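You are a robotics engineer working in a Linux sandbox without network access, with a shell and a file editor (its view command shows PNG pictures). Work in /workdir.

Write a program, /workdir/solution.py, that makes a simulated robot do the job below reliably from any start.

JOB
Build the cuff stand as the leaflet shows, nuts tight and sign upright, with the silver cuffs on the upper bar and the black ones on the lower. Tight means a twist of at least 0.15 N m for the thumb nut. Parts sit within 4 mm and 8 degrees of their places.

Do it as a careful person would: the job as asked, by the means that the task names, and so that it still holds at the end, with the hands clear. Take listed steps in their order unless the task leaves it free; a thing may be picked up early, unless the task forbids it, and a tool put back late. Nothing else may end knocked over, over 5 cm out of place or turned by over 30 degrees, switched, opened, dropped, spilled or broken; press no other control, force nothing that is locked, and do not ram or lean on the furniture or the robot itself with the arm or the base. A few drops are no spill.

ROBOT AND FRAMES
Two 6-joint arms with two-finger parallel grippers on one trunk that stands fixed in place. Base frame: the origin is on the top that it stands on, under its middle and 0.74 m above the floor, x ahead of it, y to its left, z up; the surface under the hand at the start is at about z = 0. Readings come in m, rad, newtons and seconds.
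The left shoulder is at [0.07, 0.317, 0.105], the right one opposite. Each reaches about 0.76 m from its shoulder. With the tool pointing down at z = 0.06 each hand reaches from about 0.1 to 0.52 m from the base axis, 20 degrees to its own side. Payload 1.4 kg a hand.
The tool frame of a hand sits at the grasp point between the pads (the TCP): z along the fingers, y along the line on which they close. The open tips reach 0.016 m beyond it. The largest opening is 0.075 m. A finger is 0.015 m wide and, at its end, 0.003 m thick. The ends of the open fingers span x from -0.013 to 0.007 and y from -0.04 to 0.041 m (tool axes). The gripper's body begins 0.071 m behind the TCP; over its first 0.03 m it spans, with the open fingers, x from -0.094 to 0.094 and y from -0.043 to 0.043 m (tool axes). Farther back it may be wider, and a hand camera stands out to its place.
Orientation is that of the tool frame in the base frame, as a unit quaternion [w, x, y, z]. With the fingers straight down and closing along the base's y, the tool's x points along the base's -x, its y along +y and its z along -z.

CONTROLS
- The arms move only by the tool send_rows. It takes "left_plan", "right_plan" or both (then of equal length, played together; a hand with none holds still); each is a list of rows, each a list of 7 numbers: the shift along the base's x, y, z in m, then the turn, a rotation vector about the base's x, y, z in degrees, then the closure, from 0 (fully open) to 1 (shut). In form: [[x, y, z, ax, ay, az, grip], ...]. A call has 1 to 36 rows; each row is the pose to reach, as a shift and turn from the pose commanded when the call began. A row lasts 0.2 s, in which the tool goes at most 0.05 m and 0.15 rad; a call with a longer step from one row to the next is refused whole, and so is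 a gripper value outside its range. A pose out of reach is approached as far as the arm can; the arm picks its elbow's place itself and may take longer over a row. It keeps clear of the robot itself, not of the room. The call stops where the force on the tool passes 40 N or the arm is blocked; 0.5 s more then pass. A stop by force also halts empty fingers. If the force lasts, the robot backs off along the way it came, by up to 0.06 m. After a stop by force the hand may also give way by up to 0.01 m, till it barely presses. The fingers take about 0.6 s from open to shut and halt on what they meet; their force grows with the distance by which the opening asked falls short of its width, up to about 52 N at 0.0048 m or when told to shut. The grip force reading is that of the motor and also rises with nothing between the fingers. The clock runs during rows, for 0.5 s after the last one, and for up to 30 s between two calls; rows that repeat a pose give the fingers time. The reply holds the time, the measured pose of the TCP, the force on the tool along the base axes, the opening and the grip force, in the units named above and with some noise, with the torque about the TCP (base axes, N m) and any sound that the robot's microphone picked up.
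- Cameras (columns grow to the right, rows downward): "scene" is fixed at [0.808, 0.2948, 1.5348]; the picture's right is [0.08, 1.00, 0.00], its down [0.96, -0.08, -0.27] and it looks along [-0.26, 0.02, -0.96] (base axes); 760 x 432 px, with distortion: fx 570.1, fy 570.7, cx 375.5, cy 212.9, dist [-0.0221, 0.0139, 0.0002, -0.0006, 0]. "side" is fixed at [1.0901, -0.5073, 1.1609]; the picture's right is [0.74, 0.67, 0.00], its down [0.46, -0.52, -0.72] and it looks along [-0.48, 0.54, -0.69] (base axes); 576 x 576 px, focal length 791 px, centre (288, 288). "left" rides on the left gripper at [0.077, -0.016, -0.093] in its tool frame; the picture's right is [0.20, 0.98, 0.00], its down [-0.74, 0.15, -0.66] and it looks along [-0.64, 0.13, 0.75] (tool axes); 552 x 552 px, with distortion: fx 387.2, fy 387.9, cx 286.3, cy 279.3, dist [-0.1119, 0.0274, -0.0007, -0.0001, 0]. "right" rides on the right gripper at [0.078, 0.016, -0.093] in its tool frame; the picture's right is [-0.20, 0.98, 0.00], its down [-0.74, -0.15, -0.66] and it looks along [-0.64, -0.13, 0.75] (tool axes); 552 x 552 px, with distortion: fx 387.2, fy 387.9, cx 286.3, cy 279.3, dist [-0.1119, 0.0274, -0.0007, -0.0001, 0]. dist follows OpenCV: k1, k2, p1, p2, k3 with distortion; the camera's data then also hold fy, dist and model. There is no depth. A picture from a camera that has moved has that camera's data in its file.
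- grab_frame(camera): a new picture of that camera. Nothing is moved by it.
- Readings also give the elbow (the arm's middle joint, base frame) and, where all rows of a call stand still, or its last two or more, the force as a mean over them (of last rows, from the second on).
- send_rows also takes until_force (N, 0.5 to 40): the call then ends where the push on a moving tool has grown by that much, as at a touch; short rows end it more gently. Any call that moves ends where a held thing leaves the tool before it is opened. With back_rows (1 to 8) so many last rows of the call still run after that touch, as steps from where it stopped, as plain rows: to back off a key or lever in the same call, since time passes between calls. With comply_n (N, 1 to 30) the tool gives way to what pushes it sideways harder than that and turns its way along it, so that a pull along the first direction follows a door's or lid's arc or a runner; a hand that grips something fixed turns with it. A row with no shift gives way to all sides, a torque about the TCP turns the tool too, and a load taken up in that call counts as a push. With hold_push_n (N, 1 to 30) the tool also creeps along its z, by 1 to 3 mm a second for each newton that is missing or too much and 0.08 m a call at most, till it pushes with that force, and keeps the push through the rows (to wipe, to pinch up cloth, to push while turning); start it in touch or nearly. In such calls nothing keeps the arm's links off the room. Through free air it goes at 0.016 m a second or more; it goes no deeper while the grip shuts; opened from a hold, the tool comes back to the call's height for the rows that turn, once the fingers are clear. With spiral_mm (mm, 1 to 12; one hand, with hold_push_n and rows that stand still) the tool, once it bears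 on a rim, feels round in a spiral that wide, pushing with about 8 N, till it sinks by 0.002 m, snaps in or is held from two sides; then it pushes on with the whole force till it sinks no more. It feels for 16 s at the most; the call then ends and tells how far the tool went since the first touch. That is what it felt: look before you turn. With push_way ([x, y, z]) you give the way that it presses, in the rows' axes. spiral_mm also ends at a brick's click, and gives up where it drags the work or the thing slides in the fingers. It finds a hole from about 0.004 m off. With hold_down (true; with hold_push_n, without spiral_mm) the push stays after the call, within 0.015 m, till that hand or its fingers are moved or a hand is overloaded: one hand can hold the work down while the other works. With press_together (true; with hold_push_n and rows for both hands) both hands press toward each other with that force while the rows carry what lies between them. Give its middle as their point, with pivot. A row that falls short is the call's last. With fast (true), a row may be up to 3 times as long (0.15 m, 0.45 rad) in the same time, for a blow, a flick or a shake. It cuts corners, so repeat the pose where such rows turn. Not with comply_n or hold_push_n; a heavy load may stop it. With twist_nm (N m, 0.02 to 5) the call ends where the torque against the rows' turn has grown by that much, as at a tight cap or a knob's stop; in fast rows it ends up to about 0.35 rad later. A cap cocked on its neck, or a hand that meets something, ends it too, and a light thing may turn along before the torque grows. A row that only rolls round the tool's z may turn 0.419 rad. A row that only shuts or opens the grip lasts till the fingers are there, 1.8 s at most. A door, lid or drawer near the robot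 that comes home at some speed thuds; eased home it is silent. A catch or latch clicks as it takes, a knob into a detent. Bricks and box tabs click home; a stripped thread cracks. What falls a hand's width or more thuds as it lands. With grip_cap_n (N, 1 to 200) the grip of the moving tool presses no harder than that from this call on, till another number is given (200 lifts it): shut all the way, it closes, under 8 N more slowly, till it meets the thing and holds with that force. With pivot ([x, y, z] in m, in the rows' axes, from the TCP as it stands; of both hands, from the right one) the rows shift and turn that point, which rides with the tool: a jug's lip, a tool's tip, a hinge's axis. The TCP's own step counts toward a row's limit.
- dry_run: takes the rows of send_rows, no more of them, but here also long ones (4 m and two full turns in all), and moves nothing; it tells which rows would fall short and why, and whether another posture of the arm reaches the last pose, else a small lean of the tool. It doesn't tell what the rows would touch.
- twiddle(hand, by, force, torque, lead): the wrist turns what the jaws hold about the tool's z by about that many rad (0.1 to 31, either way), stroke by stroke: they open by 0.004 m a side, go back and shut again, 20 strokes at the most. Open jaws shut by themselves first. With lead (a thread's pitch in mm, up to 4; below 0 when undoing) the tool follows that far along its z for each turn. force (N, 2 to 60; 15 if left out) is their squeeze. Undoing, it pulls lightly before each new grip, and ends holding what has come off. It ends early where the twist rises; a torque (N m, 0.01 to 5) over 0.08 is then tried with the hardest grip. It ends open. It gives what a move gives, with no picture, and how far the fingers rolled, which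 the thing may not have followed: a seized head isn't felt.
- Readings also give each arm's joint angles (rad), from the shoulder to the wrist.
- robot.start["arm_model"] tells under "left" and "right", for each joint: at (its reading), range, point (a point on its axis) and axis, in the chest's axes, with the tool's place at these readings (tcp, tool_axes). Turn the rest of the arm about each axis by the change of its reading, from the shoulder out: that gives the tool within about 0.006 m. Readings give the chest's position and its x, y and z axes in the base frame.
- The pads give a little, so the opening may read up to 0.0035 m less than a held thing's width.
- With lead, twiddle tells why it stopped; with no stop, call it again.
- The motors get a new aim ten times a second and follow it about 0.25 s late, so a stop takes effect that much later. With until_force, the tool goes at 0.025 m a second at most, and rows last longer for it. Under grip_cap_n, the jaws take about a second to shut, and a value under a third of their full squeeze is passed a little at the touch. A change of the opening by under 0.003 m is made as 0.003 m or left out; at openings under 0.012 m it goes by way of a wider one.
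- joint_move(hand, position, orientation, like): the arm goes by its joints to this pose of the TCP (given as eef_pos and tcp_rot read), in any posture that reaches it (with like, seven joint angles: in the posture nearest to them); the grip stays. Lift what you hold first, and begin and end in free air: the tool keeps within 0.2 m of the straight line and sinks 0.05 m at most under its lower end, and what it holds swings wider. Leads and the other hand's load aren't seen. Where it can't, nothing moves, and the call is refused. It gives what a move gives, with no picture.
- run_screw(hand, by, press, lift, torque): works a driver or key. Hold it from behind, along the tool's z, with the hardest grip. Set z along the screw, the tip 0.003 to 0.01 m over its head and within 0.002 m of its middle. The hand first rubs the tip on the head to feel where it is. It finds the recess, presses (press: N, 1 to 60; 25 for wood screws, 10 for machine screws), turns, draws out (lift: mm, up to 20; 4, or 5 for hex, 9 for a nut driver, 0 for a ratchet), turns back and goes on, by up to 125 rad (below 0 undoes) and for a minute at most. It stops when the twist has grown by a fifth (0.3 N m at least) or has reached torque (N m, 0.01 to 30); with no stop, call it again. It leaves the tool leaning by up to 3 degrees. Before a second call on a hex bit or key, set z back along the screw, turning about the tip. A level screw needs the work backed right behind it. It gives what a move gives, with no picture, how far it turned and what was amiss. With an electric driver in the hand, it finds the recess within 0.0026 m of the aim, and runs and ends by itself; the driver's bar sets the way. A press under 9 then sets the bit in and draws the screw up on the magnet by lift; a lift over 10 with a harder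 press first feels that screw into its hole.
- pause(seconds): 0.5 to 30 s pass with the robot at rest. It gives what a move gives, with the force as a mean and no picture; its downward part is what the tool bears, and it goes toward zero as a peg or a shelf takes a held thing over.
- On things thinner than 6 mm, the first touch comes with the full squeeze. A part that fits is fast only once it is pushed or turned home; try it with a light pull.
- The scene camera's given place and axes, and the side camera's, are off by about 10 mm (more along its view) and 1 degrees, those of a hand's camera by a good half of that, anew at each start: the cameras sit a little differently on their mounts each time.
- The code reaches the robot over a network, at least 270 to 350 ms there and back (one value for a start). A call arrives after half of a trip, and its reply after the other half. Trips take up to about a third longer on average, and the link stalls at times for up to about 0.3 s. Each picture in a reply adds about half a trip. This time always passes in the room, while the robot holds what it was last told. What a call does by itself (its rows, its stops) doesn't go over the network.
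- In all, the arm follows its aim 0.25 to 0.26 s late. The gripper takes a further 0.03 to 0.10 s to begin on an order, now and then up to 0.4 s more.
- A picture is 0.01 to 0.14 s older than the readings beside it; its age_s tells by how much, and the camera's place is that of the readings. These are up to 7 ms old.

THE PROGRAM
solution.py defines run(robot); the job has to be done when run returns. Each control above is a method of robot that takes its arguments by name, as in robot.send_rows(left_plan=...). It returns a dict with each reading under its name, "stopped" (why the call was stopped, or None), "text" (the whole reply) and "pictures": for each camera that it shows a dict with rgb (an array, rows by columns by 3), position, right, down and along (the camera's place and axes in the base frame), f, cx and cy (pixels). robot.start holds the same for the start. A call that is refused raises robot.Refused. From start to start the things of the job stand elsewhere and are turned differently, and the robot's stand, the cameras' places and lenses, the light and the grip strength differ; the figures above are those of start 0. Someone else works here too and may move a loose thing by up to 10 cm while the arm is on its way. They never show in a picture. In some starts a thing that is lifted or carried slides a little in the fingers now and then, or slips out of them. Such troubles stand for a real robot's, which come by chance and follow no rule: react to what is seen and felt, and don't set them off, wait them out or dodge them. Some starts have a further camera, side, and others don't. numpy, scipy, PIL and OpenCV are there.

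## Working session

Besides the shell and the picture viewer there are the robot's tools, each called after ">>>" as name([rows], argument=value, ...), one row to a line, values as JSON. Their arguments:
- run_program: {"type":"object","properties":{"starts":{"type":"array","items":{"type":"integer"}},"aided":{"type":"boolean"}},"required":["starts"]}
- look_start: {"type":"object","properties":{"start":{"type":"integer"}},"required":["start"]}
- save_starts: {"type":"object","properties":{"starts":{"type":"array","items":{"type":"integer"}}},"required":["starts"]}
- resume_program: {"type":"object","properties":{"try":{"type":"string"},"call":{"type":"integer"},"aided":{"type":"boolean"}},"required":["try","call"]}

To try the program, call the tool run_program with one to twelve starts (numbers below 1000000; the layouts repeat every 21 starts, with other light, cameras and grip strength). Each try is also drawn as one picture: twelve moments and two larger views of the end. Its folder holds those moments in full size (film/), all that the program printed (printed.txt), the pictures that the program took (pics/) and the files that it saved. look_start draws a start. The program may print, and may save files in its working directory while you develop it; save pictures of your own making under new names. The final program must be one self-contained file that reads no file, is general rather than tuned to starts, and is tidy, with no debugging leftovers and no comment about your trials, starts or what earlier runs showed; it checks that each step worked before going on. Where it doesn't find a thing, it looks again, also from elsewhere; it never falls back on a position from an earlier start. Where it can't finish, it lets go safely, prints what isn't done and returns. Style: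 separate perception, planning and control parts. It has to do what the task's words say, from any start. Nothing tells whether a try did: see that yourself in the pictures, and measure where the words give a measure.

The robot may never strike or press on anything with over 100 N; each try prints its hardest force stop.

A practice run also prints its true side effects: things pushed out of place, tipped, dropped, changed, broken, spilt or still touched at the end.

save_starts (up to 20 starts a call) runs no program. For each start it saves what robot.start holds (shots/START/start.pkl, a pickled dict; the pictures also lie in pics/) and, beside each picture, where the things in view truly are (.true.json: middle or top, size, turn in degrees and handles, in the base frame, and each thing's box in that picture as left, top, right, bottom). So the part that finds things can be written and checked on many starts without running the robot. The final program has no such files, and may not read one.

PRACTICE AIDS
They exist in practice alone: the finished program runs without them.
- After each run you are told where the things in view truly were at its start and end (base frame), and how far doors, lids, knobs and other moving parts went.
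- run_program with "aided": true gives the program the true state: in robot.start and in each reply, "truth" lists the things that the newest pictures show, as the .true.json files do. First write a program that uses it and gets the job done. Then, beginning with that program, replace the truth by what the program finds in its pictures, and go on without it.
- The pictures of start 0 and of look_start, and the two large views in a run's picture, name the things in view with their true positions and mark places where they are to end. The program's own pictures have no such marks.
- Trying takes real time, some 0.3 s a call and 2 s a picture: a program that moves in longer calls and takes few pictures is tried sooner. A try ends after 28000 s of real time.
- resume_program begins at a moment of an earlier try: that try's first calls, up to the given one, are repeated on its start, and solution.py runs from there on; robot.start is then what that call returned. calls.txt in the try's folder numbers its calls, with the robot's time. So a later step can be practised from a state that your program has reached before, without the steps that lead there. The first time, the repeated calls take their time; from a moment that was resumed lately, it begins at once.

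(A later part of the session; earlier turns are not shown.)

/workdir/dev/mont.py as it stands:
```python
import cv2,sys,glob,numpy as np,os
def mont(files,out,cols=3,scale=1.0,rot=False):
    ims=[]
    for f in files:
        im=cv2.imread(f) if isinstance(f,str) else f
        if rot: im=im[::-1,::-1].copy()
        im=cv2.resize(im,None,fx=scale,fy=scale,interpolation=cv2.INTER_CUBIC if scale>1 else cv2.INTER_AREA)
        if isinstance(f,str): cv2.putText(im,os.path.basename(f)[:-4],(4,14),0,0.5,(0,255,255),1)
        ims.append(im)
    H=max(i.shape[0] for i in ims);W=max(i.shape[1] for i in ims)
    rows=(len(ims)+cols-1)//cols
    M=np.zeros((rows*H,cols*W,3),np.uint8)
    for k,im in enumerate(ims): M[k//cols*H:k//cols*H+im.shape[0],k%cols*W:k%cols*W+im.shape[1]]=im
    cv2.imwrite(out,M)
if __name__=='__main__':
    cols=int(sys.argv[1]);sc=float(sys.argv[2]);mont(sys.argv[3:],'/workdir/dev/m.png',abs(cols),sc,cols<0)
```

View /workdir/runs/050_start201/film.png

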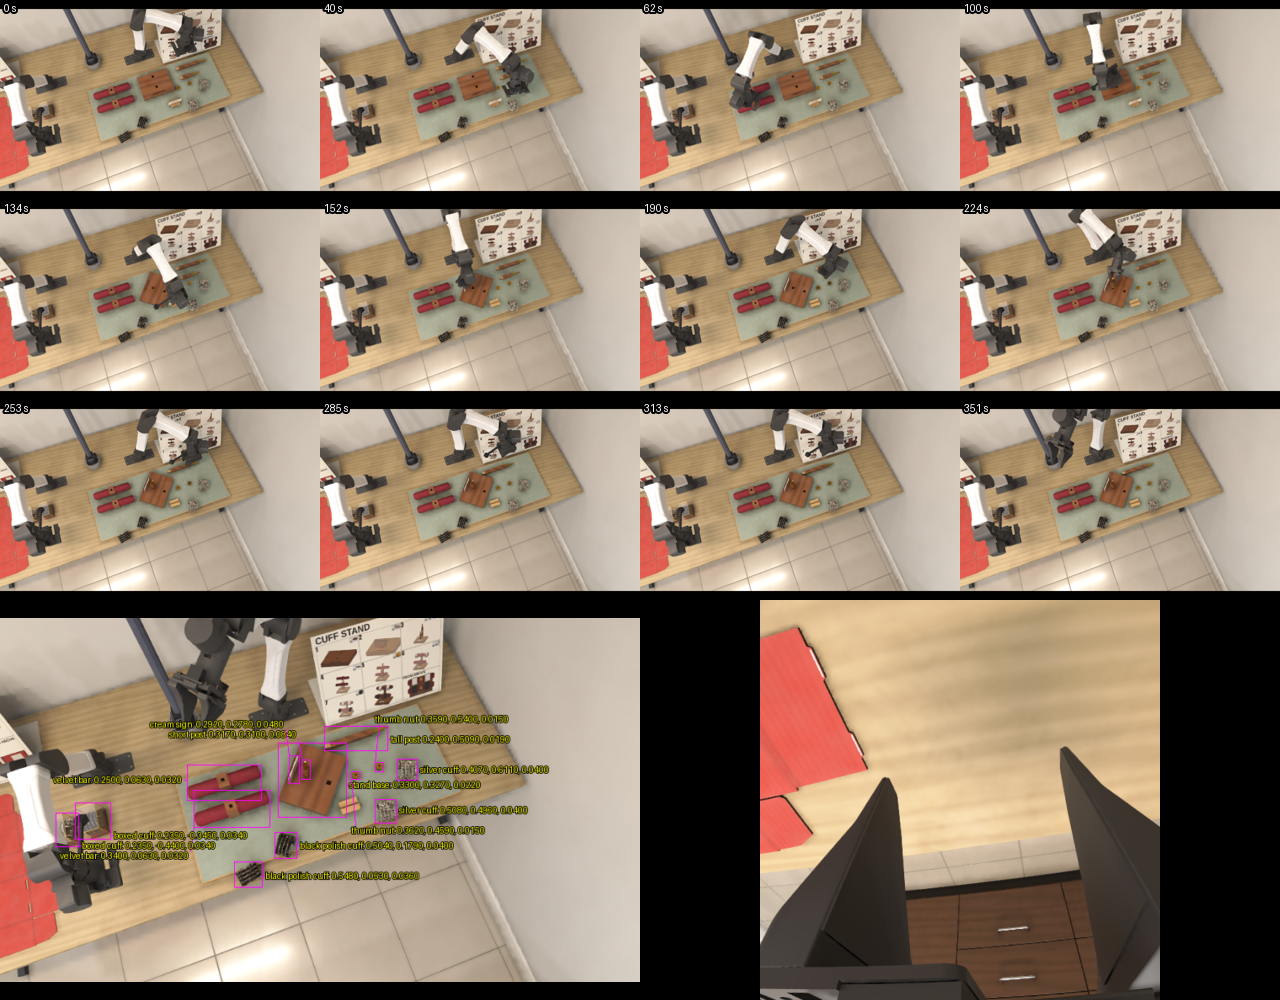

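```bash
cd /workdir && P=runs/050_start201/pics; ls $P | grep png | tail -22 | tr '\n' ' '; python3 dev/mont.py 4 0.6 $P/105_left.png $P/109_left.png $P/114_left.png $P/118_left.png $P/122_left.png $P/124_left.png $P/126_left.png $P/130_left.png; cat src/e2_eyes.py
```

```text
109_left.png 114_left.png 118_left.png 121_scene.png 122_left.png 124_left.png 126_left.png 129_scene.png 130_left.png 136_left.png 139_scene.png 140_left.png 146_left.png 149_scene.png 150_left.png 152_left.png 154_scene.png 155_left.png 161_left.png 164_scene.png 165_left.png 172_left.png from e_belief import *  # dev


# ----------------------------------------------------------------------------------------------
# Perception: what the hand camera tells about things whose places are roughly known
# ----------------------------------------------------------------------------------------------

def plausible(expected, T, covariance):
    off = motion_between(expected, T)
    return off @ np.linalg.solve(covariance, off) < 20


class Eyes:
    def __init__(self, robot, belief):
        self.robot, self.belief = robot, belief
        self.picture = self.hand = self.fingers = self.board_tone = None
        self.given_mount = inverse(read_pose(robot.start)) @ Picture(robot.start['pictures']['left']).given_pose
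        belief.place(belief.camera, self.given_mount, spread((3, 4, 5.5), 0.4), belief.hand)

    def snap(self):
        belief = self.belief
        self.picture = Picture(self.robot.grab_frame(camera='left')['pictures']['left'])
        belief.arrive(belief.arm.backward(self.picture.given_pose @ inverse(self.given_mount)))
        self.hand, self.fingers = hand_shape(belief.opening)

    def screens(self, body):
        """What may hide the body, in the camera's axes."""
        belief = self.belief
        eye = inverse(belief.where(belief.camera))
        others = [(other.kind.shape, eye @ belief.where(other), 0.7 * MM) for other in belief.things()
                  if other is not body and other.kind is not BOARD]
        return [(self.hand, inverse(belief.camera.T), 0.8 * MM), *others]

    def share_in_view(self, body):
        """How much of the body's edges should show in the picture."""
        T, shape = self.belief.between(self.belief.camera, body).T, body.kind.shape
        if not self.picture.contains(self.picture.project(carry(T, shape.points))).any():
            return 0.0
        shown = len(Sight(self.picture, shape, T, self.screens(body)).points)
        return shown / max(len(shape.seen_from(inverse(T)[:3, 3])), 1)

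    def see_fingers(self):
        frame = self.belief.between(self.belief.camera, self.belief.hand)
        match = match_edges(self.picture, self.fingers, frame.T, self.belief.doubt(frame) + spread(0.3, 0.1))
        note('fingers', match, frame)  # dev
        if match.share > 0.6:
            self.belief.observe(frame, match.T, floored(match.information, spread(0.1, 0.03)))

    def see(self, body, slack=None):
        """Whether the body shows about where it is believed to be; if so, the belief is sharpened.

        Slack is the covariance of a move that it may have made since it was last seen."""
        belief, kind, screens = self.belief, body.kind, self.screens(body)
        frame = belief.between(belief.camera, body)
        doubt = 2 * belief.doubt(frame) + spread(0.5, 0.2)
        match, moved = match_edges(self.picture, kind.shape, frame.T, doubt, screens), 0
        if slack is not None:
            other = match_edges(self.picture, kind.shape, frame.T, doubt + slack, screens)
            off = motion_between(frame.T, other.T)
            surprise = off @ floored(other.information, doubt) @ off
            if surprise > 12 and (other.share > match.share + 0.04 or not plausible(frame.T, match.T, doubt)):
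                note('(tight)', match, frame)  # dev
                match, moved = other, slack
        seen = match.share > kind.least_share and match.count > 15 and plausible(frame.T, match.T, doubt + moved)
        seen = seen and (not kind.material or self.looks_right(body, match.T))
        note(body.name, match, frame, seen, belief)  # dev
        if seen:
            blur = kind.blur + (spread(0.3, 0.8) if body.parent is belief.hand else 0)
            belief.loosen(body, moved)
            belief.observe(frame, match.T, floored(match.information, blur))
        return seen

    def tones_at(self, body, points):
        """The picture's tones at those of the points on a body (camera's axes) that show."""
        shown = points[self.picture.shows(points, self.screens(body))]
        return tones_of(sample(self.picture.rgb, self.picture.project(shown)))

    def looks_right(self, body, T):
        """Whether the picture has the body's colour within its outline at T."""
        belief, shape = self.belief, body.kind.shape
        board = self.tones_at(belief.board, carry(belief.between(belief.camera, belief.board).T, BOARD.spots))
        if len(board) > 20:
            self.board_tone = np.median(board, axis=0)
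        own = self.tones_at(body, carry(T, 0.8 * shape.points + 0.2 * shape.corners.mean(0)))
        if self.board_tone is None or not len(own):
            return False
        print('      tone', body.name, np.round(np.median(own, axis=0) - self.board_tone, 2), round(unlikeness(np.median(own, axis=0) - self.board_tone, body.kind.material), 1))  # dev
        return unlikeness(np.median(own, axis=0) - self.board_tone, body.kind.material) < 13

    def see_lying(self, body):
        """The same for a loose thing, which may lie tilted on an edge, or have rolled."""
        belief = self.belief
        from_its_end = abs(unit(belief.between(body, belief.camera).T[:3, 3])[0]) > np.cos(55 * DEG)
        if from_its_end and self.share_in_view(body) > 0.7:
            self.choose_stance(body, body.kind.rolls)
        return self.see(body, level_spread(belief.where(body), (4, 4, 7), (14, 14, 6)))

    def recognise(self, body):
        """The same for a thing that was only sighted from afar, and may lie in any of its stances."""
        if not any(other.parent is body for other in self.belief.things()):
            self.choose_stance(body, body.kind.stances + body.kind.tumbles * body.fallen)
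        return self.see_lying(body)

    def choose_stance(self, body, stances):
        belief, screens = self.belief, self.screens(body)

        def merit(stance):
            frame = belief.between(belief.camera, body) @ stance
            slack = level_spread(belief.where(body) @ stance, (2, 2, 4), (7, 7, 2))
            match = match_edges(self.picture, body.kind.shape, frame.T, 2 * belief.doubt(frame) + slack, screens)
            note('(stance %s)' % np.round(rotation_vector(stance[:3, :3]) / DEG), match, frame)  # dev
            off = motion_between(frame.T, match.T)[3:]
            return match.share - 0.15 * np.linalg.norm(off) - 0.04 * min(apart(pose(), stance)[1], 1.2)

        if len(stances) > 1:
            belief.attach(body, body.parent, max(stances, key=merit))


def note(name, match, frame, seen=None, belief=None):  # dev
    K = np.repeat([1000, 57.3], 3)  # dev
    print('      see', name, seen, 'share %.2f n %d' % (match.share, match.count), 'off', np.round(motion_between(frame.T, match.T) * K, 1), '' if belief is None else 'sd %s' % np.round(np.sqrt(np.diag(belief.doubt(frame))) * K, 1))  # dev
```

View /workdir/dev/m.png

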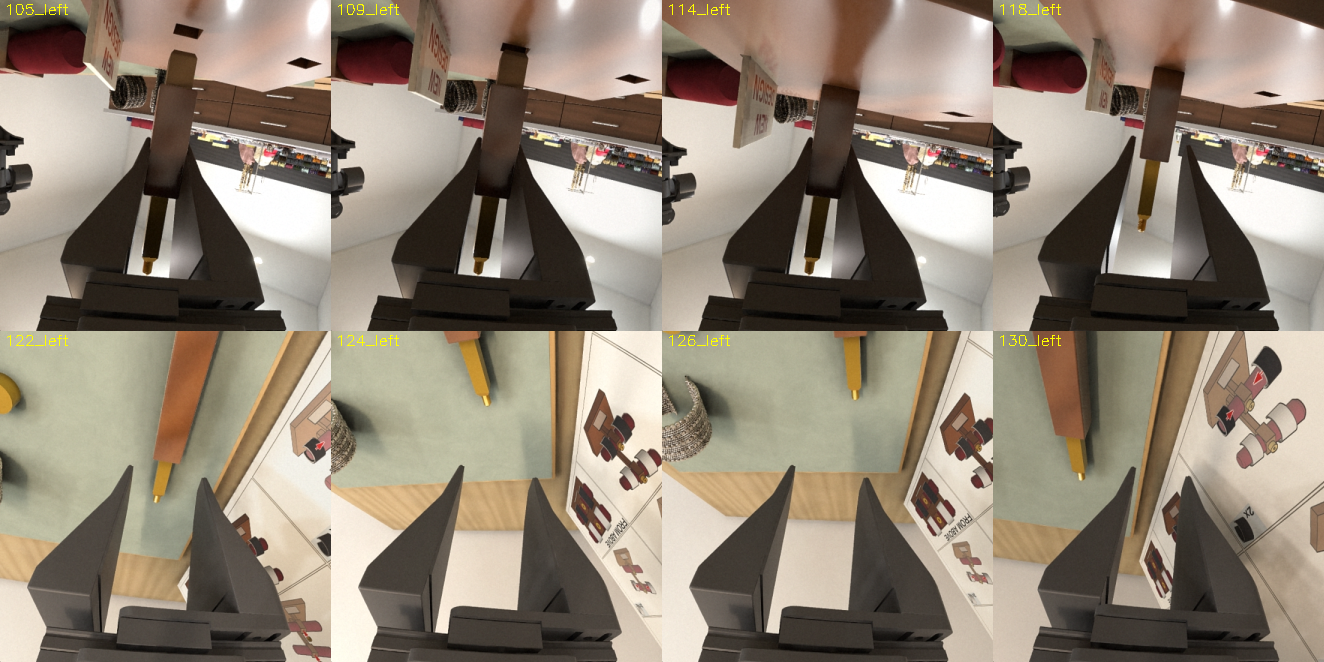

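```bash
cd /workdir && sed -n '/^class Scout/,$p' src/e3_finding.py; ls dev; head -c 600 runs/050_start201/pics/109_left.json
```

```text
class Scout:
    """Keeps stock of the loose things, with the scene camera and the hand camera."""
    BALL = unit(np.array(list(itertools.product((-1, 0, 1), repeat=3))))

    def __init__(self, robot, belief):
        self.robot, self.belief = robot, belief
        self.mistakes, self.board_score = [], 0.25
        belief.place(belief.scene, Picture(robot.start['pictures']['scene']).given_pose, spread((8, 8, 12), 0.8))

    def scene_picture(self):
        return Picture(self.robot.grab_frame(camera='scene')['pictures']['scene'])

    def overview(self, picture, camera, leave_out):
        """The picture's map without the robot and the bodies to leave out; None if it shows too little."""
        belief = self.belief
        view = Overview(picture, belief.where(camera))
        links, thick = belief.arm.link_balls(belief.true_postures(belief.posture))
        hand = carry(belief.where(belief.hand), np.vstack([PALM_BALLS[:, :3], opened_fingers(belief.opening)]))
        centres, radii = np.vstack([carry(belief.stand, links), hand]), np.r_[thick, PALM_BALLS[:, 3], FINGER_BALLS[:, 3]]
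        view.hide(centres[:, None] + radii[:, None, None] * self.BALL, 0.012 if camera is belief.scene else 0.003)
        if belief.board.state == MISSING or (camera is belief.scene and self.board_score < 0.45):
            board = view.find_board()
            note_find('board', board)  # dev
            if board.score > self.board_score:
                self.board_score = board.score
                self.sight(belief.board, board.T, camera, 1)
        if belief.board.state == MISSING:
            return None
        view.hide(carry(T, solid.corners) for shape, T in belief.fixtures() for solid in shape.solids)
        for body in leave_out:
            self.hide(view, body)
        return view if view.sort_colours(belief.board.T) else None

    def hide(self, view, body):
        view.hide([carry(self.belief.where(body), solid.corners) for solid in body.kind.shape.solids], 0.003)

    def sight(self, body, T, camera, turn_doubt):
        """Takes in that the camera shows the body lying at T, which is as uncertain as the camera's own place."""
        belief = self.belief
        belief.place(body, T, level_spread(T, (100, 100, 0.3), (0.25, 0.25, turn_doubt)), state=SIGHTED)
        frame = belief.between(camera, body)
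        ray, information = unit(inverse(frame.T)[:3, 3]), np.zeros((6, 6))
        information[:3, :3] = (np.eye(3) - np.outer(ray, ray)) / 0.004 ** 2
        belief.observe(frame, frame.T, information)

    def missing(self):
        return [body for body in self.belief.stock if body.state == MISSING]

    def search(self, picture, camera, strictness=1.0):
        """Looks in the picture for each thing that is missing; for what has fallen, on the base as well."""
        belief = self.belief
        for ground in (belief.board, belief.base) if belief.base.state == SURE else (belief.board,):
            wanted = [body for body in self.missing() if ground is belief.board or body.fallen and body.kind.weight]
            known = [body for body in belief.things() if body.state != MISSING and body not in (belief.board, ground)]
            view = self.overview(picture, camera, known) if wanted else None
            for body in wanted if view else []:
                look = LOOKS[body.kind]
                find = view.find(body.kind, ground, [place for kind, place in self.mistakes if kind is body.kind])
                note_find(body.name, find)  # dev
                if find.score > strictness * look.clear:
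                    self.sight(body, find.T, camera, look.doubt)
                    self.hide(view, body)

    def give_up_on(self, body):
        """The body is not where it was thought to be. Only the base, with all on it, is still kept clear of."""
        belief = self.belief
        self.mistakes.append((body.kind, belief.where(body)[:3, 3]))
        belief.attach(body, None)
        body.state, body.T = MISSING, body.T if body is belief.base else None
        if body is belief.sign:
            belief.sign_in_holder()
            belief.holder.state = min(belief.holder.state, SIGHTED)

    def drop_doubles(self, body):
        """Two things cannot be in one place: where the body is in another, the smaller was a mistake."""
        for other in self.belief.stock:
            if other is not body and other.state == body.state == SURE and other.parent is None:
                small, large = sorted((body, other), key=lambda one: one.kind.shape.radius)
                if large.kind.shape.distance(carry(inverse(large.T) @ small.T, small.kind.shape.points)).min() < -0.004:
                    print('   DOUBLE', small.name, large.name)  # dev
                    self.give_up_on(small)

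    def notice_moves(self):
        """Looks with the scene camera whether loose things have been moved, and if so, where to."""
        belief, picture, moved = self.belief, self.scene_picture(), []
        riders = [body for body in belief.things() if body.parent not in (None, belief.holder)]
        view = self.overview(picture, belief.scene, riders)
        for body in belief.stock if view else []:
            loose = body.state == SURE and body.parent is None and body is not belief.holder
            find = loose and view.find_again(body.kind, body.T)
            if find:
                before, body.sighting = body.sighting or Find(LOOKS[body.kind].clear, body.T), find
                if find.score < 0.6 * before.score or np.linalg.norm((find.T - before.T)[:2, 3]) > 0.013:
                    print('   MOVED?', body.name, round(before.score, 2), round(find.score, 2), (find.T - before.T)[:2, 3] * 1000)  # dev
                    body.state, self.mistakes = MISSING, []
                    moved.append(body)
        if moved:
            self.search(picture, belief.scene)
        for body in moved:
            body.state = SIGHTED


def note_find(name, find):  # dev
    print('      find', name, '%.2f' % find.score, np.round(find.T[:2, 3], 3), round(heading(find.T[:3, 0]) / DEG))  # dev
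__pycache__
aid.py
base12.pkl
base19.pkl
base3.pkl
build.py
cam.py
dims.py
drops.py
drv.py
e1.py
e2.py
e3.py
e4.py
e5.py
e6.py
ed.py
ends.sh
feas.py
fit.py
gen_cal.py
kin.py
lib0.py
m.png
m0.png
m1.png
mont.py
o1.txt
o2.txt
ov.py
p1.py
p2.py
route_9.pkl
sim.py
simall.sh
st.sh
study.py
t1.py
t10.py
t11.py
t12.py
t13.py
t14.py
t15.py
t16.py
t17.py
t18.py
t19.py
t2.py
t20.py
t21.py
t22.py
t23.py
t24.py
t25.py
t26.py
t27.py
t28.py
t29.py
t3.py
t30.py
t31.py
t32.py
t33.py
t34.py
t35.py
t36.py
t37.py
t38.py
t39.py
t4.py
t5.py
t6.py
t7.py
t8.py
t9.py
top.py
tr.sh
truth.py
use.sh
views.py
way.pkl
ws.py
x1.py
x2.py
x3.py
x4.py
x5.py
x6.py
x7.py
x8.py
{"position": [0.204, 0.3714, 0.077], "right": [0.493, 0.8418, -0.2198], "down": [0.0015, 0.2518, 0.9677], "along": [0.8701, -0.4774, 0.123], "f": 387.2, "cx": 286.3, "cy": 279.3, "fy": 387.9, "dist": [-0.1119, 0.0274, -0.0007, -0.0001, 0], "model": "radial", "age_s": 0.041}
```

```bash
cd /workdir && for s in runs/050_start*; do echo "$s $(stat -c %y $s/pics/000_scene.png | cut -c12-19) $(stat -c %y $s/film.png | cut -c12-19)"; done; P=runs/050_start209/pics; ls $P | grep png | tr '\n' ' ' | cut -c900-2200; sed -n 1,40p src/c_vision.py | grep -n "MATERIALS" -A10; sed -n '/^LOOKS/,/^}/p' src/e3_finding.py
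```

```text
runs/050_start200 00:00:00 00:00:00
runs/050_start201 00:00:00 00:00:00
runs/050_start202 00:00:00 00:00:00
runs/050_start203 00:00:00 00:00:00
runs/050_start204 00:00:00 00:00:00
runs/050_start205 00:00:00 00:00:00
runs/050_start206 00:00:00 00:00:00
runs/050_start207 00:00:00 00:00:00
runs/050_start208 00:00:00 00:00:00
runs/050_start209 00:00:00 00:00:00
runs/050_start210 00:00:00 00:00:00
runs/050_start211 00:00:00 00:00:00
.png 128_scene.png 129_left.png 1307_left.png 1315_left.png 1334_left.png 1336_left.png 1339_left.png 135_left.png 1362_left.png 1380_left.png 1388_left.png 138_scene.png 139_left.png 1406_left.png 1414_left.png 1432_left.png 1441_left.png 1459_left.png 145_left.png 1467_left.png 1485_left.png 1493_left.png 149_scene.png 150_left.png 1512_left.png 1520_left.png 1538_left.png 1546_left.png 1565_left.png 1567_left.png 1570_left.png 1591_left.png 160_left.png 1611_left.png 1617_left.png 161_scene.png 1637_left.png 163_left.png 1643_left.png 165_scene.png 1663_left.png 166_left.png 1672_left.png 1690_left.png 1698_left.png 1716_left.png 171_left.png 1724_left.png 1742_left.png 1750_left.png 175_scene.png 1769_left.png 176_left.png 1777_left.png 180_left.png 184_left.png 188_left.png 192_scene.png 193_left.png 198_left.png 202_scene.png 203_left.png 208_left.png 210_left.png 212_left.png 221_left.png 225_left.png 227_scene.png 228_left.png 233_left.png 235_scene.png 236_left.png 241_left.png 249_left.png 254_left.png 256_scene.png 257_left.png 263_left.png 267_left.png 268_scene.png 270_left.png 272_scene.png 273_left.png 279_left.png 282_scene.png 283_left.png 287_left.png 292_left.png 297_left.png 301_left.png 304_left.png 310_left.png 312_left.png 315_left.png 326_left.png 337_left.
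9:MATERIALS = {
10-    'board': ((-0.1, 0.0, 0.0), (0.3, 0.045, 0.05)),
11-    'table': ((0.05, 0.18, 0.16), (0.25, 0.04, 0.05)),
12-    'oak': ((-0.2, 0.27, 0.27), (0.3, 0.035, 0.045)),
13-    'dark wood': ((-0.35, 0.4, 0.2), (0.3, 0.07, 0.08)),
14-    'velvet': ((-0.47, 0.88, -0.2), (0.4, 0.2, 0.13)),
15-    'brass': ((-0.15, 0.23, 0.54), (0.45, 0.06, 0.14)),
16-    'glare': ((0.6, 0.08, 0.1), (0.15, 0.07, 0.2)),
17-    'black': ((-0.8, 0.1, -0.02), (0.25, 0.05, 0.06)),
18-    'silver': ((-0.1, 0.1, -0.01), (0.25, 0.04, 0.06)),
19-    'cream': ((0.15, 0.09, 0.0), (0.4, 0.07, 0.06)),
--
30:    mean, deviation = MATERIALS[material]
31-    return (((tones - mean) / deviation) ** 2).sum(-1)
32-
33-
34-def sample(image, pixels):
35-    """The image's values at fractional pixels."""
36-    flat = np.float32(pixels).reshape(-1, 2)
37-    count = len(flat)
38-    grid = np.resize(flat, (count // 1000 + 1, 1000, 2))
39-    values = cv2.remap(image, grid, None, cv2.INTER_LINEAR, borderMode=cv2.BORDER_REPLICATE)
40-    return values.reshape(-1, *image.shape[2:])[:count].reshape(*np.shape(pixels)[:-1], *image.shape[2:])
LOOKS = {
    BASE: Look(180, 2.5, 0.66, [('dark wood', 1, (-99, 99), (-77, 77), 26)]),
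    BAR: Look(180, 3, 0.66, [('velvet', 1, (-112, -19), (-22, 22), 30), ('velvet', 1, (19, 112), (-22, 22), 30),
                             ('dark wood', 0.3, (-15, 15), (-22, 22), 30)]),
    TALL_POST: post_look(TALL_BODY),
    SHORT_POST: post_look(SHORT_BODY),
    BLACK_CUFF: Look(180, 12, 0.5, [('black', 1, (-22, 22), (-31, 31), 40)]),
    SILVER_CUFF: Look(180, 12, 0.45, [('silver', 1, (-22, 22), (-31, 31), 40)]),
    HOLDER: Look(180, 6, 0.15, [('oak', 1, (-29, 29), (-19, 19), 12), ('cream', 0.25, (-38, 38), (-2, 2), 20),
                                ('cream', 0.25, (-38, 38), (-2, 2), 47)]),
    NUT: Look(1, 0.1, 0.5, [('brass', 1, (-10, 10), (-10, 10), 12)]),
}
```

```bash
cd /workdir && sed -n '/^class Planner/,$p' src/f_planning.py
```

```text
class Planner:
    def __init__(self, belief):
        self.belief, self.arm = belief, belief.arm
        self.random = np.random.default_rng(1)
        self.pools = {}

    def margin(self):
        """The clearance to keep on the way, which is wider as long as the arm's errors are unknown."""
        belief = self.belief
        doubt = belief.spot_doubt(belief.hand, belief.base) if belief.base.state == SURE else 1.0
        return min(0.018 + 1.5 * doubt, 0.039)

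    def room(self, *leave_out, lenient=False):
        belief = self.belief
        placed = [(body.kind.shape, belief.where(body)) for body in belief.things()
                  if body.parent is not belief.hand and body not in leave_out]
        return Room(belief, belief.fixtures() + placed, lenient)

    def pool(self, kind, rough=False):
        """Many grasps of a part in which only the pads come near it."""
        if (kind, rough) not in self.pools:
            tools, widths, costs = kind.grasps(self.random, 12000 if rough else 6000, rough)
            openings = np.minimum(widths + self.random.choice([9, 14, 20], len(widths)) * MM, FULL_OPENING)
            fingers = kind.shape.distance(carry(tools, opened_fingers(widths + 4 * MM))) - FINGER_BALLS[:, 3]
            palm = (kind.shape.distance(carry(tools, PALM_BALLS[:, :3])) - PALM_BALLS[:, 3]).min(1)
            costs = costs + 4 * np.exp(-np.abs(palm) / (4 * MM)) + 2 * np.exp(-(openings - widths) / (6 * MM))
            good = (fingers.min(1) > 1 * MM) & (palm > 3 * MM)
            if kind.rest is not None:
                costs = costs + laying_strain(kind, tools, openings, kind.lyings()[:None if rough else 1])
            costs = costs + view_strain(kind, tools) * (0.3 if rough else 1)
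            good &= np.isfinite(costs)
            self.pools[kind, rough] = Grasp(tools[good], widths[good], openings[good], costs[good])
        return self.pools[kind, rough]

    def transfer(self, kind, start, ways, room):
        """The best plan to take a part at start and bring it along one of the ways."""
        pool, ways = self.pool(kind), np.array(ways)
        takes = taking(start @ pool.T)
        usable = np.flatnonzero(np.isfinite(room.joint_strain(takes)))
        usable = self.random.permutation(usable)[:20000 // len(ways)]
        leaves = np.array([leaving(way, pool.T[usable]) for way in ways])
        floors = pool.cost[usable] + room.joint_strain(takes[usable]) + room.joint_strain(leaves)

        def extra(chosen):
            way, k = np.unravel_index(chosen, floors.shape)
            strain = room.space_strain(takes[usable[k]], pool.opening[usable[k]])
            go = np.isfinite(strain)
            if go.any():
                strain[go] += room.space_strain(leaves[way[go], k[go]], pool.width[usable[k[go]]] + LET_GO)
                strain[go] += 2 * room.hides(start[:3, 3], (takes[usable[k[go]], 0] @ CAMERA_MOUNT)[:, :3, 3])
            return strain

        costs = cheapest(floors.ravel(), extra, 3)
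        if not np.isfinite(costs).any():
            return NO_PLAN
        way, k = np.unravel_index(costs.argmin(), floors.shape)
        return Plan(costs.min(), Grasp(*(field[usable[k]] for field in pool)), ways[way])

    def can_take(self, body, grasp):
        room, moves = self.room(body, lenient=True), taking(self.belief.where(body) @ grasp.T)[None]
        return np.isfinite(room.joint_strain(moves)[0]) and np.isfinite(room.space_strain(moves, [grasp.opening])[0])

    def way_for(self, body, ways):
        """The best of the ways for the part as it sits in the fingers."""
        room, moves = self.room(lenient=True), np.array([leaving(way, inverse(body.T)) for way in ways])
        openings = np.full(len(moves), min(self.belief.opening + LET_GO, FULL_OPENING))
        costs = cheapest(room.joint_strain(moves), lambda k: room.space_strain(moves[k], openings[k]), 1)
        if not np.isfinite(costs).any():
            raise Trouble(f'there is no way for the {body.name} as it sits in the fingers')
        return ways[costs.argmin()]

    def way_down(self, kind, grasp, rests, room):
        """The best plan to lay a part down at one of the rests: level, or else as little askew as the grasp allows."""
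        best, twins = NO_PLAN, np.array(kind.twins)
        opening = np.array([min(grasp.width + LET_GO, FULL_OPENING)])
        for lying, penalty in kind.lyings():
            upright = twins[np.argsort((lying @ twins @ grasp.T)[:, 2, 2])[:2]]
            ends = (rests[:, None] @ inverse(kind.rest) @ lying @ upright).reshape(-1, 4, 4)
            if len(ends) and penalty < best.cost and (lying @ upright[0] @ grasp.T)[2, 2] < -0.2:
                moves = taking(ends @ grasp.T)
                floors = penalty + room.joint_strain(moves) + 3 * room.drop_risk(ends)
                costs = cheapest(floors, lambda k: room.space_strain(moves[k], opening.repeat(len(k))), 1)
                if costs.min() < best.cost:
                    best = Plan(costs.min(), grasp, np.array([shift(z=LIFT), pose()]) @ ends[costs.argmin()])
        return best

    def lay_down(self, body, grasp):
        """A way to a free place for the part in the fingers."""
        room = self.room(lenient=True)
        plan = self.way_down(body.kind, grasp._replace(T=inverse(body.T)), self.free_rests(body.kind, room), room)
        if not plan.grasp:
            raise Trouble(f'there is no free place for the {body.name}')
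        return plan.way

    def rescue(self, body, later):
        """A plan that brings a part which is hard to get at to a place that is free in the later room."""
        pool, rests = self.pool(body.kind, rough=True), self.free_rests(body.kind, later, 120)
        indices, costs = self.best_grasps(pool, taking(body.T @ pool.T)[None], pool.opening, self.room(body), 60)
        plans = [self.way_down(body.kind, Grasp(*(field[k] for field in pool)), rests, later) for k in indices[::3]]
        return min((plan._replace(cost=plan.cost + cost) for plan, cost in zip(plans, costs[::3])),
                   key=lambda plan: plan.cost, default=NO_PLAN)

    def best_grasps(self, pool, moves, openings, room, count=40):
        """The pool's indices that serve best for one of the stacks of moves, and their costs."""
        floors = pool.cost + room.joint_strain(moves)
        floors = floors + self.random.random(floors.shape)
        flat, openings = moves.reshape(-1, *moves.shape[2:]), np.tile(openings, len(moves))
        costs = cheapest(floors.ravel(), lambda k: room.space_strain(flat[k], openings[k]), 2 * count)
        costs = costs.reshape(floors.shape).min(0)
        best = np.argsort(costs)[:min(count, np.isfinite(costs).sum())]
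        return best, costs[best]

    def free_rests(self, kind, room, count=250):
        """Poses in which a part could lie on a free, handy place of the board."""
        board, tries = self.belief.board.T, 25 * count
        spots = board @ shifts(self.random.uniform(-400, 400, tries), self.random.uniform(-150, 150, tries))
        rests = spots @ turns(Z, self.random.uniform(-np.pi, np.pi, tries)) @ kind.rest
        corners = carry(inverse(board) @ rests, kind.shape.corners)
        reach = np.linalg.norm(rests[:, :2, 3] - self.arm.foot[:2], axis=1)
        rests = rests[(np.abs(corners[..., :2]) < [0.405, 0.155]).all((1, 2)) & (reach > 0.17) & (reach < 0.46)]
        gaps = np.minimum(room.side_gaps(kind, rests), 0.035)
        return rests[np.argsort(-gaps, kind='stable')[:min(count, (gaps > 0.018).sum())]]

    def from_rest(self, kind, indices, costs):
        """For these grasps of the pool, the twins with which they come from above at a part that lies."""
        twins = np.array(kind.twins)
        which, twin = np.nonzero((kind.rest @ twins @ self.pool(kind).T[indices, None])[..., 2, 2] < -0.5)
        keep = self.random.permutation(len(which))[:120]
        return indices[which[keep]], twins[twin[keep]], costs[which[keep]]

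    def regrasp(self, kind, start, ways, room, later):
        """A plan that lays a part down where, in the later room, it can be taken anew for one of the ways."""
        pool, rests = self.pool(kind), self.free_rests(kind, later)
        ways = np.array(ways)[self.random.permutation(len(ways))[:6]]
        sides = [self.from_rest(kind, *self.best_grasps(pool, moves, openings, around, 80)) for moves, openings, around in (
            (taking(start @ pool.T)[None], pool.opening, room),
            (np.array([leaving(way, pool.T) for way in ways]), pool.width + LET_GO, later))]
        best = NO_PLAN
        if not (len(rests) and all(len(indices) for indices, _, _ in sides)):
            return best
        moves = [taking(rests[:, None] @ twins @ pool.T[indices]) for indices, twins, _ in sides]
        floors = [costs + room.joint_strain(move) for (_, _, costs), move in zip(sides, moves)]
        floors[0] += 3 * room.drop_risk(rests)[:, None]
        for k in np.argsort(floors[0].min(1) + floors[1].min(1))[:40]:
            first, last = (cheapest(floor[k], lambda i: around.space_strain(move[k, i], pool.opening[indices[i]]), 1, 20)
                           for (indices, _, _), move, floor, around in zip(sides, moves, floors, (room, later)))
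            if first.min() + last.min() < best.cost:
                index, twin, _ = (field[first.argmin()] for field in sides[0])
                way = np.array([shift(z=LIFT) @ rests[k] @ twin, rests[k] @ twin])
                best = Plan(first.min() + last.min(), Grasp(*(field[index] for field in pool)), way)
        return best

    def take_strain(self, body, room):
        """How hard it is to pick up a part, going by its tenth best grasp."""
        pool = self.pool(body.kind)
        costs = self.best_grasps(pool, taking(body.T @ pool.T)[None], pool.opening, room, 10)[1]
        return costs[-1] if len(costs) == 10 else np.inf

    def stand_strain(self, base):
        """Builds the stand in thought on a base at that pose: how hard the hardest steps would be."""
        bare = self.room(*(body for body in self.belief.things() if body.kind not in (BOARD, HOLDER)))
        costs = []
        for step, ways, built in imagined(base):
            if step.kind not in (SIGN, NUT):
                pool = self.pool(step.kind)
                moves = np.array([leaving(way, pool.T) for way in ways])
                found = self.best_grasps(pool, moves, pool.width + LET_GO, bare.plus(built), 20)[1]
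                costs.append(found[-1] if len(found) == 20 else 10)
        return np.linalg.norm(costs)

    def handy(self, base):
        """Whether the stand can be built with ease on a base at that pose."""
        out = base[:3, 3] - self.belief.foot.T[:3, 3]
        skew = abs(wrap(heading(base[:3, 1]) - heading(out)))
        return (0.215 < np.hypot(*out[:2]) < 0.375 and -60 * DEG < heading(out) < 40 * DEG
                and 15 * DEG < skew < 73 * DEG and self.stand_strain(base) < 10)

    def base_move(self, count=6000):
        """A plan that brings the base to a handy place, slot toward the arm."""
        belief, random = self.belief, self.random
        start, board = belief.base.T, belief.board.T
        room, foot = self.room(belief.base), belief.foot.T[:3, 3]
        bearing, reach = random.uniform(-55, 35, count) * DEG, random.uniform(0.23, 0.36, count)
        skew = random.choice([-1, 1], count) * random.uniform(20, 68, count) * DEG
        goals = turns(Z, bearing + skew - np.pi / 2)
        goals[:, :3, 3] = np.c_[foot[:2] + reach[:, None] * np.c_[np.cos(bearing), np.sin(bearing)],
                                np.full(count, BOARD_TOP + BASE_HEIGHT)]
        over = (np.abs(carry(inverse(board) @ goals, BASE.shape.corners)[..., :2]) - [0.42, 0.17]).max((1, 2))
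        gaps = room.side_gaps(BASE, goals)
        costs = (((np.abs(skew) - 48 * DEG) / (18 * DEG)) ** 2 + ((reach - 0.3) / 0.05) ** 2 + np.maximum(over, 0) / 0.02
                 + np.linalg.norm(goals[:, :2, 3] - start[:2, 3], axis=1) / 0.15 + 3 * np.exp(-np.abs(gaps) / 0.015))
        order = [k for k in np.argsort(costs) if gaps[k] > 0.008 and over[k] < 0.04]
        plans = []
        for k in order[:400]:
            if any(apart(goals[k], plan.way[-1])[0] < 0.03 and apart(goals[k], plan.way[-1])[1] < 0.2 for plan in plans):
                continue
            plan = self.base_carry(start, goals[k], room)
            if plan.grasp:
                plans.append(plan._replace(cost=plan.cost + costs[k] + self.stand_strain(goals[k])))
                if len(plans) == 4:
                    break
        return min(plans, key=lambda plan: plan.cost, default=NO_PLAN)

    def base_carry(self, start, goal, room):
        """The lowest way for the base, held with a fingertip in each of its holes."""
        best, shares = NO_PLAN, np.linspace(0, 1, 17)
        twist = wrap(heading(goal[:3, 0]) - heading(start[:3, 0]))
        for angle in (twist, twist - np.copysign(2 * np.pi, twist)):
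            path = turns(Z, heading(start[:3, 0]) + shares * angle)
            path[:, :3, 3] = goal[:3, 3] + (1 - shares[:, None]) * (start[:3, 3] - goal[:3, 3]) * [1, 1, 0]
            for grasp, shallow in BASE.hole_grasps:
                for lift in (0.015, 0.03, 0.065, 0.08):
                    way = np.array([start, *(shift(z=lift) @ path), goal])
                    tools = np.array([shift(z=0.03) @ start, *way, shift(z=0.03) @ goal])[None] @ grasp
                    cost = room.joint_strain(tools)[0] + lift / 0.03 + shallow
                    if cost < best.cost and room.gaps(carry(way[1:-1], BASE.balls[:, :3]), BASE.balls[:, 3]).min() > 0.01:
                        cost += room.space_strain(tools, [HOLE_OPENING])[0]
                        if cost < best.cost:
                            best = Plan(cost, Grasp(grasp, HOLE_GRIP, HOLE_OPENING, 0), way)
        return best

    def base_drag(self):
        """A plan that drags the base a little toward the middle of the arm's reach, shut fingertips in one hole."""
        start, room, best = self.belief.base.T, self.room(self.belief.base), NO_PLAN
        for bearing, length in itertools.product(np.arange(-180, 180, 15) * DEG, (0.03, 0.045, 0.06)):
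            way = shifts(*np.outer([np.cos(bearing), np.sin(bearing), 0], np.linspace(0, length, 4) / MM)) @ start
            gap = room.side_gaps(BASE, way[1:]).min()
            reach = np.linalg.norm((way[-1] - self.belief.foot.T)[:2, 3])
            for hook in BASE.hooks if gap > 0.006 else []:
                tools = np.array([shift(z=0.03) @ start, *way])[None] @ hook
                cost = abs(reach - 0.27) / 0.01 + 4 * np.exp(-gap / 0.01) + room.joint_strain(tools)[0]
                if cost < best.cost:
                    cost += room.space_strain(tools, [0.0])[0]
                    best = Plan(cost, Grasp(hook, 0, 0, 0), way) if cost < best.cost else best
        if not best.grasp:
            raise Trouble('there is no way to move the base')
        return best

    def nut_stroke(self, nut):
        """The widest clockwise swing of the tool about a nut's centre, and where to come in and out."""
        post, best = nut.parent, []
        bar = self.belief.where(post) @ shift(z=(post.kind.body + BAR_WIDTH / 2) * MM)
        room = self.room(nut).plus([(BAR.shape, bar @ turn(Z, angle * DEG)) for angle in (-9, 5)])
        heights = post.kind.body + BAR_WIDTH + NUT_HEIGHT / 2 + np.array([1, THREAD])
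        centres = shifts(*(carry(self.belief.where(post), heights[:, None] * Z * MM) / MM).T)
        swing = turns(Z, np.arange(2 * np.pi, -2 * np.pi, -STROKE_STEP))
        for tilt in (0, 15, 25, 32, 38, 44):
            tools = swing @ shift(z=0.0047) @ turn(Y, (180 - tilt) * DEG) @ shift(x=0.0003, z=-0.01)
            moves = centres @ tools[:, None]
            good = room.joint_strain(moves) < 1
            good[good] = room.space_strain(moves[good], np.full(good.sum(), 0.036)) < 2.5
            ends = np.flatnonzero(np.diff(np.r_[0, good, 0])).reshape(-1, 2)
            for first, last in ends:
                if min(last - first, 24) > len(best) + 2:
                    spare = max(last - first - 24, 0) // 2
                    best = tools[first + spare:last - spare]
        if len(best) < 5:
            raise Trouble('no room to turn the nut')
        return best, room.joint_strain(centres @ best[:, None] @ shift(z=-0.03)).argmin()

    def viewpoint(self, point, near, distance, target=None, held=None, along=0.25 * Z, count=900):
        """A posture close to near in which the hand camera sees the point past the fingertips.

        The view keeps to the line along, the more so the longer that vector is."""
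        random, room = self.random, self.room()
        tools = (turns(Z, random.uniform(-np.pi, np.pi, count)) @ turns(Y, random.uniform(-70, 15, count) * DEG)
                 @ turn(Y, np.pi))
        rays = unit(np.c_[random.uniform(-0.1, 0.15, count), random.uniform(-0.42, -0.22, count), np.ones(count)])
        ranges = distance * random.uniform(0.9, 1.5, count)
        seen = carry(self.belief.camera.T, rays * ranges[:, None])
        tools[:, :3, 3] = point - np.einsum('nij,nj->ni', tools[:, :3, :3], seen)
        postures, eyes = room.postures(tools), (tools @ self.belief.camera.T)[:, :3, 3]
        floors = (room.joint_strain(tools[:, None]) + 2 * ranges / distance - 8 * np.abs(unit(eyes - point) @ along)
                  + 5 * np.linalg.norm((np.nan_to_num(postures) - near) * JOINT_REACH, axis=1))
        others, margin = self.room(target), self.margin()

        def extra(k):
            fingers, rest, height = room.clearances(postures[k], np.full(len(k), self.belief.opening), held)
            clear = (np.minimum(fingers, rest) > margin) & (height > OVER_THINGS + margin / 2)
            return np.where(clear, 3.0 * others.hides(point, eyes[k]), np.inf)

        costs = cheapest(floors, extra, 1)
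        if not np.isfinite(costs).any():
            raise Trouble('there is no place to look from')
        return postures[costs.argmin()]

    def beside(self, T, body, seat):
        """A free pose to the side of T, from which the camera sees the seat that the held body hides at T; else T."""
        belief, room, across, best = self.belief, self.room(), unit(T[:3, 1] * [1, 1, 0]), (0.0, T)
        points = seat.kind.shape.points[::5]
        points = carry(belief.where(seat), points[points[:, 2] > (seat.kind.body - 15) * MM])
        eye = (inverse(body.T) @ CAMERA_MOUNT)[:3, 3]
        for aside, lift in itertools.product((0.045, -0.045, 0.06, -0.06, 0.075, -0.075), (0, 0.012)):
            line = shifts(*np.outer(aside * across + lift * Z, np.linspace(1, 0, 6)) / MM) @ T
            if np.isfinite(room.joint_strain(line[None])[0]):
                gaps = np.minimum(*room.clearances(room.postures(line), np.full(6, belief.opening), body.balls)[:2])
                hidden = body.kind.shape.blocks(carry(inverse(line[0] @ body.T), points), eye, 0)
                rays = carry(inverse(line[0] @ CAMERA_MOUNT), points)
                shown = ~hidden & (np.abs(rays[:, :2]).max(1) < 0.68 * rays[:, 2])
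                merit = min(gaps[0], 0.02) / 0.02 + 2 * min(shown.mean(), 0.8) - abs(aside)
                if gaps.min() > 0.003 and gaps[0] > 0.005 and merit > best[0]:
                    best = merit, line[0]
        return best[1]

    def route(self, start, goal, opening, held=None):
        """Postures that lead from start to goal: high up and well clear of everything, where there is room."""
        room, wide = self.room(), self.margin()
        router = Router(room, start, goal, opening, held, wide, OVER_THINGS)
        corners = router.search(self.random, 100)
        if corners is None:
            out, into = (router.escape(self.random, end) for end in (start, goal))
            for margin, height, tries in ((wide, OVER_THINGS, 100), (0.7 * wide, 0, 200), (0.4 * wide, 0, 400)):
                corners = Router(room, out[-1], into[-1], opening, held, margin, height).search(self.random, tries)
                if corners is not None:
                    break
            else:
                raise Trouble('there is no free way for the arm')
            narrow = Router(room, start, goal, opening, held, 0.75 * wide, height)
            corners = narrow.shortened([*out, *corners[:-1], *into[::-1]])
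        return corners if held is None else router.eased(corners, self.random)
```

```bash
cd /workdir && cat src/g_control.py | sed -n 8,200p; python3 - <<'E'
L=[l.split() for l in open('runs/050_start209/calls.txt') if l[0].isdigit()]
t=[float(l[1]) for l in L]
s=''
for i in range(265,560):
    s+= ('\n%d G '%(i+1) if L[i][3]=='grab_frame' else '%.1f '%(t[i]-t[i-1]))
print(s)
E
cat dev/x3.py dev/use.sh
```

```text
class Hand:
    ROW_SHIFT, ROW_TURN, MOST_ROWS = 0.045, 0.14, 36
    SOFTNESS = 1 / np.array([300, 300, 300, 13, 13, 13])

    def __init__(self, robot, belief):
        self.robot, self.belief, self.arm = robot, belief, belief.arm
        self._read(robot.start)
        self._take_measured_pose()
        self.asked_opening, self.squeeze = belief.opening, 200

    def _read(self, reply):
        self.reply = reply
        self.belief.arrive(self.arm.backward(read_pose(reply)))
        self.belief.opening = reply['left_width']

    def _take_measured_pose(self):
        self.aim, self.target, self.trim = read_pose(self.reply), self.belief.posture, np.zeros(6)

    @property
    def T(self):
        return self.belief.where(self.belief.hand)

    @property
    def wanted(self):
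        """The pose that the tool was last sent to."""
        return self.belief.stand @ self.arm.forward(self.belief.true_postures(self.target))

    @property
    def posture(self):
        return self.belief.true_postures(self.belief.posture)

    def posture_for(self, T):
        return self.arm.backward(inverse(self.belief.stand) @ T)

    def play(self, readings, opening=None, push=0.0, midway=False):
        """One row for each posture, given as the joints are to read it. The fingers move first, or midway."""
        openings = np.full(len(readings), self.asked_opening)
        if opening not in (None, self.asked_opening):
            if not midway:
                readings, openings = [self.target, *readings], np.r_[opening, openings]
            openings[max(len(readings) // 2 - 1, 0) * midway:] = self.asked_opening = opening
        readings, closures = np.array(readings), np.clip(1 - openings / FULL_OPENING, 0, 1)
        load = self.belief.load - push / 9.81
        sag = self.SOFTNESS * (self.arm.weight_torques(readings, load) - self.arm.weight_torques(readings, 0))
        aims = self.arm.forward(readings + self.trim - sag)
        for first in range(0, len(aims), self.MOST_ROWS):
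            part = slice(first, first + self.MOST_ROWS)
            rows = [[*(T[:3, 3] - self.aim[:3, 3]), *rotation_vector(T[:3, :3] @ self.aim[:3, :3].T) / DEG, closure]
                    for T, closure in zip(aims[part], closures[part])]
            try:
                reply = self.robot.send_rows(left_plan=np.array(rows).tolist(), grip_cap_n=self.squeeze)
            except self.robot.Refused as refusal:
                raise Trouble(f'a move was refused ({refusal})') from None
            self._read(reply)
            if VERBOSE: print('     >', len(rows), 'rows t', reply['time'], 'trail', np.round(motion_between(self.arm.forward(readings[part][-1]), read_pose(reply))[:3] @ read_pose(reply)[:3, :3].T * 1000, 1), np.round((self.belief.posture - readings[part][-1]) / DEG, 1), 'F', reply['left_contact_force'], 'T', reply['left_torque'], 'w', reply['left_width'], reply['left_grip_force'], *[l for l in reply['text'].split('\n') if not l.startswith(('left_', 'right_', 'chest', 'time', 'left joints allow'))])  # dev
            self.aim, self.target = aims[part][-1], readings[part][-1]
            if reply['stopped'] or 'as far as the arm can' in reply['text']:
                self._take_measured_pose()
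                raise Trouble(f"the arm was stopped ({reply['stopped'] or 'out of reach'})")

    def paced(self, corners, pace):
        """Rows that lead through these postures, starting and ending gently."""
        fine = np.vstack([corners[0], *(np.linspace(a, b, int(np.abs(b - a).max() / 0.01) + 2)[1:]
                                        for a, b in zip(corners, corners[1:]))])
        tools = self.arm.forward(fine)
        moved = np.linalg.norm(np.diff(tools[:, :3, 3], axis=0), axis=1)
        turned = np.linalg.norm(np.diff(tools[:, :3, :3], axis=0), axis=(1, 2)) / np.sqrt(2)
        way = np.r_[0, np.cumsum(np.maximum(moved / self.ROW_SHIFT, turned / self.ROW_TURN) / pace + 1e-9)]
        count = int(way[-1] + 2.7)
        speeds = np.minimum(np.minimum(np.arange(count), np.arange(count)[::-1]) * 0.4 + 0.4, 1)
        marks = np.cumsum(speeds) / speeds.sum() * way[-1]
        return np.stack([np.interp(marks, way, joint) for joint in fine.T], axis=1)

    def follow(self, postures, pace=0.95, opening=None):
        """Moves straight in the joints' space from posture to posture, slowing down at each."""
        corners = [self.target, *self.belief.readings_for(np.array(postures))]
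        self.play(np.vstack([self.paced(pair, pace) for pair in zip(corners, corners[1:])]), opening, midway=True)

    def line(self, *poses, pace=0.3, opening=None, push=0.0):
        """Moves the tool along straight lines through the poses."""
        steps = [blend(A, B, share) for A, B in zip((self.wanted, *poses), poses) for share in np.linspace(0, 1, 7)[1:]]
        postures = self.posture_for(np.array(steps))
        if np.isnan(postures).any():
            raise Trouble('a pose is out of reach')
        self.play(self.paced([self.target, *self.belief.readings_for(postures)], pace), opening, push)

    def learn_trim(self, share=0.6):
        """In free air: from now on, lead the soft joints by a share of what they trail."""
        self.trim = np.clip(self.trim + share * (self.target - self.belief.posture), -0.05, 0.05)

    def settle(self, T, within=0.9 * MM, tries=3):
        """Brings the tool to the pose in free air."""
        self.line(T)
        for _ in range(tries):
            distance, angle = apart(self.T, T)
            if distance < within and angle < within / 0.08:
                break
            self.learn_trim(0.7)
            self.line(T)

    def grip(self, opening, squeeze=200):
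        self.squeeze = squeeze
        self.play([self.target], opening)
1.4 1.2 
268 G 2.4 1.2 1.2 
272 G 2.7 1.2 
275 G 2.0 3.8 1.2 1.8 
280 G 4.1 
282 G 2.5 2.0 
285 G 2.5 4.6 4.6 4.6 4.7 4.6 4.6 4.6 4.6 
295 G 2.3 4.6 4.6 4.6 4.6 4.7 4.6 4.6 4.6 
305 G 2.5 4.6 4.6 4.6 4.6 4.6 4.6 4.7 4.6 
315 G 2.3 4.6 4.6 4.7 4.6 4.6 4.6 4.6 4.6 
325 G 2.2 4.6 4.6 5.1 4.6 4.6 4.6 
333 G 2.5 1.3 1.4 1.4 1.5 1.5 
340 G 2.4 
342 G 2.2 
344 G 3.4 1.6 5.4 
348 G 
349 G 2.6 1.1 1.7 1.8 2.1 
355 G 6.0 
357 G 
358 G 2.5 
360 G 2.3 1.3 
363 G 2.2 3.9 1.2 1.8 
368 G 3.2 
370 G 3.2 2.8 
373 G 2.4 1.4 1.4 1.4 1.4 1.4 1.4 1.4 1.4 1.4 1.5 1.4 1.4 1.4 1.8 4.8 4.2 4.2 4.2 4.2 4.3 4.2 4.2 
397 G 2.3 1.5 1.4 1.4 1.4 1.4 1.4 1.4 1.4 1.4 1.4 1.4 1.5 1.4 1.4 4.8 4.2 4.3 4.2 4.2 4.2 
419 G 2.2 1.4 1.4 1.4 1.4 1.4 1.4 1.4 1.4 1.4 1.4 1.4 1.5 1.4 1.8 4.8 4.2 
437 G 2.4 4.2 4.2 4.2 4.2 4.2 4.2 
445 G 2.4 1.4 1.4 1.4 1.4 1.5 1.4 1.4 1.4 1.4 1.4 1.4 1.4 1.4 1.8 4.8 4.2 
463 G 2.4 4.2 4.3 4.2 4.2 4.2 4.2 
471 G 2.4 1.4 1.4 1.4 1.4 1.4 1.4 1.4 1.4 1.4 1.4 1.4 1.5 1.4 1.8 4.8 4.2 
489 G 2.3 4.2 4.2 4.2 4.2 4.3 4.2 
497 G 2.4 1.7 1.5 1.3 1.4 1.5 1.4 1.4 1.4 1.4 1.5 1.4 1.4 1.4 1.4 4.8 4.2 
515 G 2.4 4.2 4.3 4.2 4.2 4.2 4.2 
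523 G 2.4 1.4 1.4 1.4 1.4 1.5 1.4 1.4 1.4 1.4 1.4 1.4 1.4 1.4 1.8 4.9 4.2 
541 G 2.1 4.2 4.2 4.2 4.2 4.2 4.2 
549 G 2.3 1.4 1.4 1.5 1.4 1.4 1.4 1.4 1.4 1.5 1.4 
from drv import *
def run(raw): main(raw)
#!/bin/bash
# make solution.py a stub that runs a dev script
echo "import sys; sys.path[:0]=['/workdir/src','/workdir/dev']
from $1 import run" > /workdir/solution.py
```

```bash
cd /workdir && P=runs/050_start209/pics; ls $P | grep png | sort -n | awk -F_ '$1>335 && $1<620' | tr '\n' ' '; grep -c grab_frame runs/050_start209/calls.txt; awk '/grab_frame/{n++; if ($1>=325 && $1<=440) print n, $1}' runs/050_start209/calls.txt | tr '\n' ';'; echo; ls $P | grep png | grep -v '^000' | sort -n | awk '{print NR, $0}' | sed -n 95,125p | tr '\n' ';'
```

```text
337_left.png 348_left.png 359_left.png 368_left.png 375_left.png 377_left.png 379_left.png 383_scene.png 384_left.png 390_left.png 392_scene.png 393_left.png 395_left.png 398_left.png 403_left.png 405_left.png 408_left.png 433_left.png 456_left.png 475_left.png 483_left.png 502_left.png 510_left.png 529_left.png 537_left.png 556_left.png 564_left.png 583_left.png 591_left.png 610_left.png 618_left.png 217
100 325;101 333;102 340;103 342;104 344;105 348;106 349;107 355;108 357;109 358;110 360;111 363;112 368;113 370;114 373;115 397;116 419;117 437;
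95 312_left.png;96 315_left.png;97 326_left.png;98 337_left.png;99 348_left.png;100 359_left.png;101 368_left.png;102 375_left.png;103 377_left.png;104 379_left.png;105 383_scene.png;106 384_left.png;107 390_left.png;108 392_scene.png;109 393_left.png;110 395_left.png;111 398_left.png;112 403_left.png;113 405_left.png;114 408_left.png;115 433_left.png;116 456_left.png;117 475_left.png;118 483_left.png;119 502_left.png;120 510_left.png;121 529_left.png;122 537_left.png;123 556_left.png;124 564_left.png;125 583_left.png;
```

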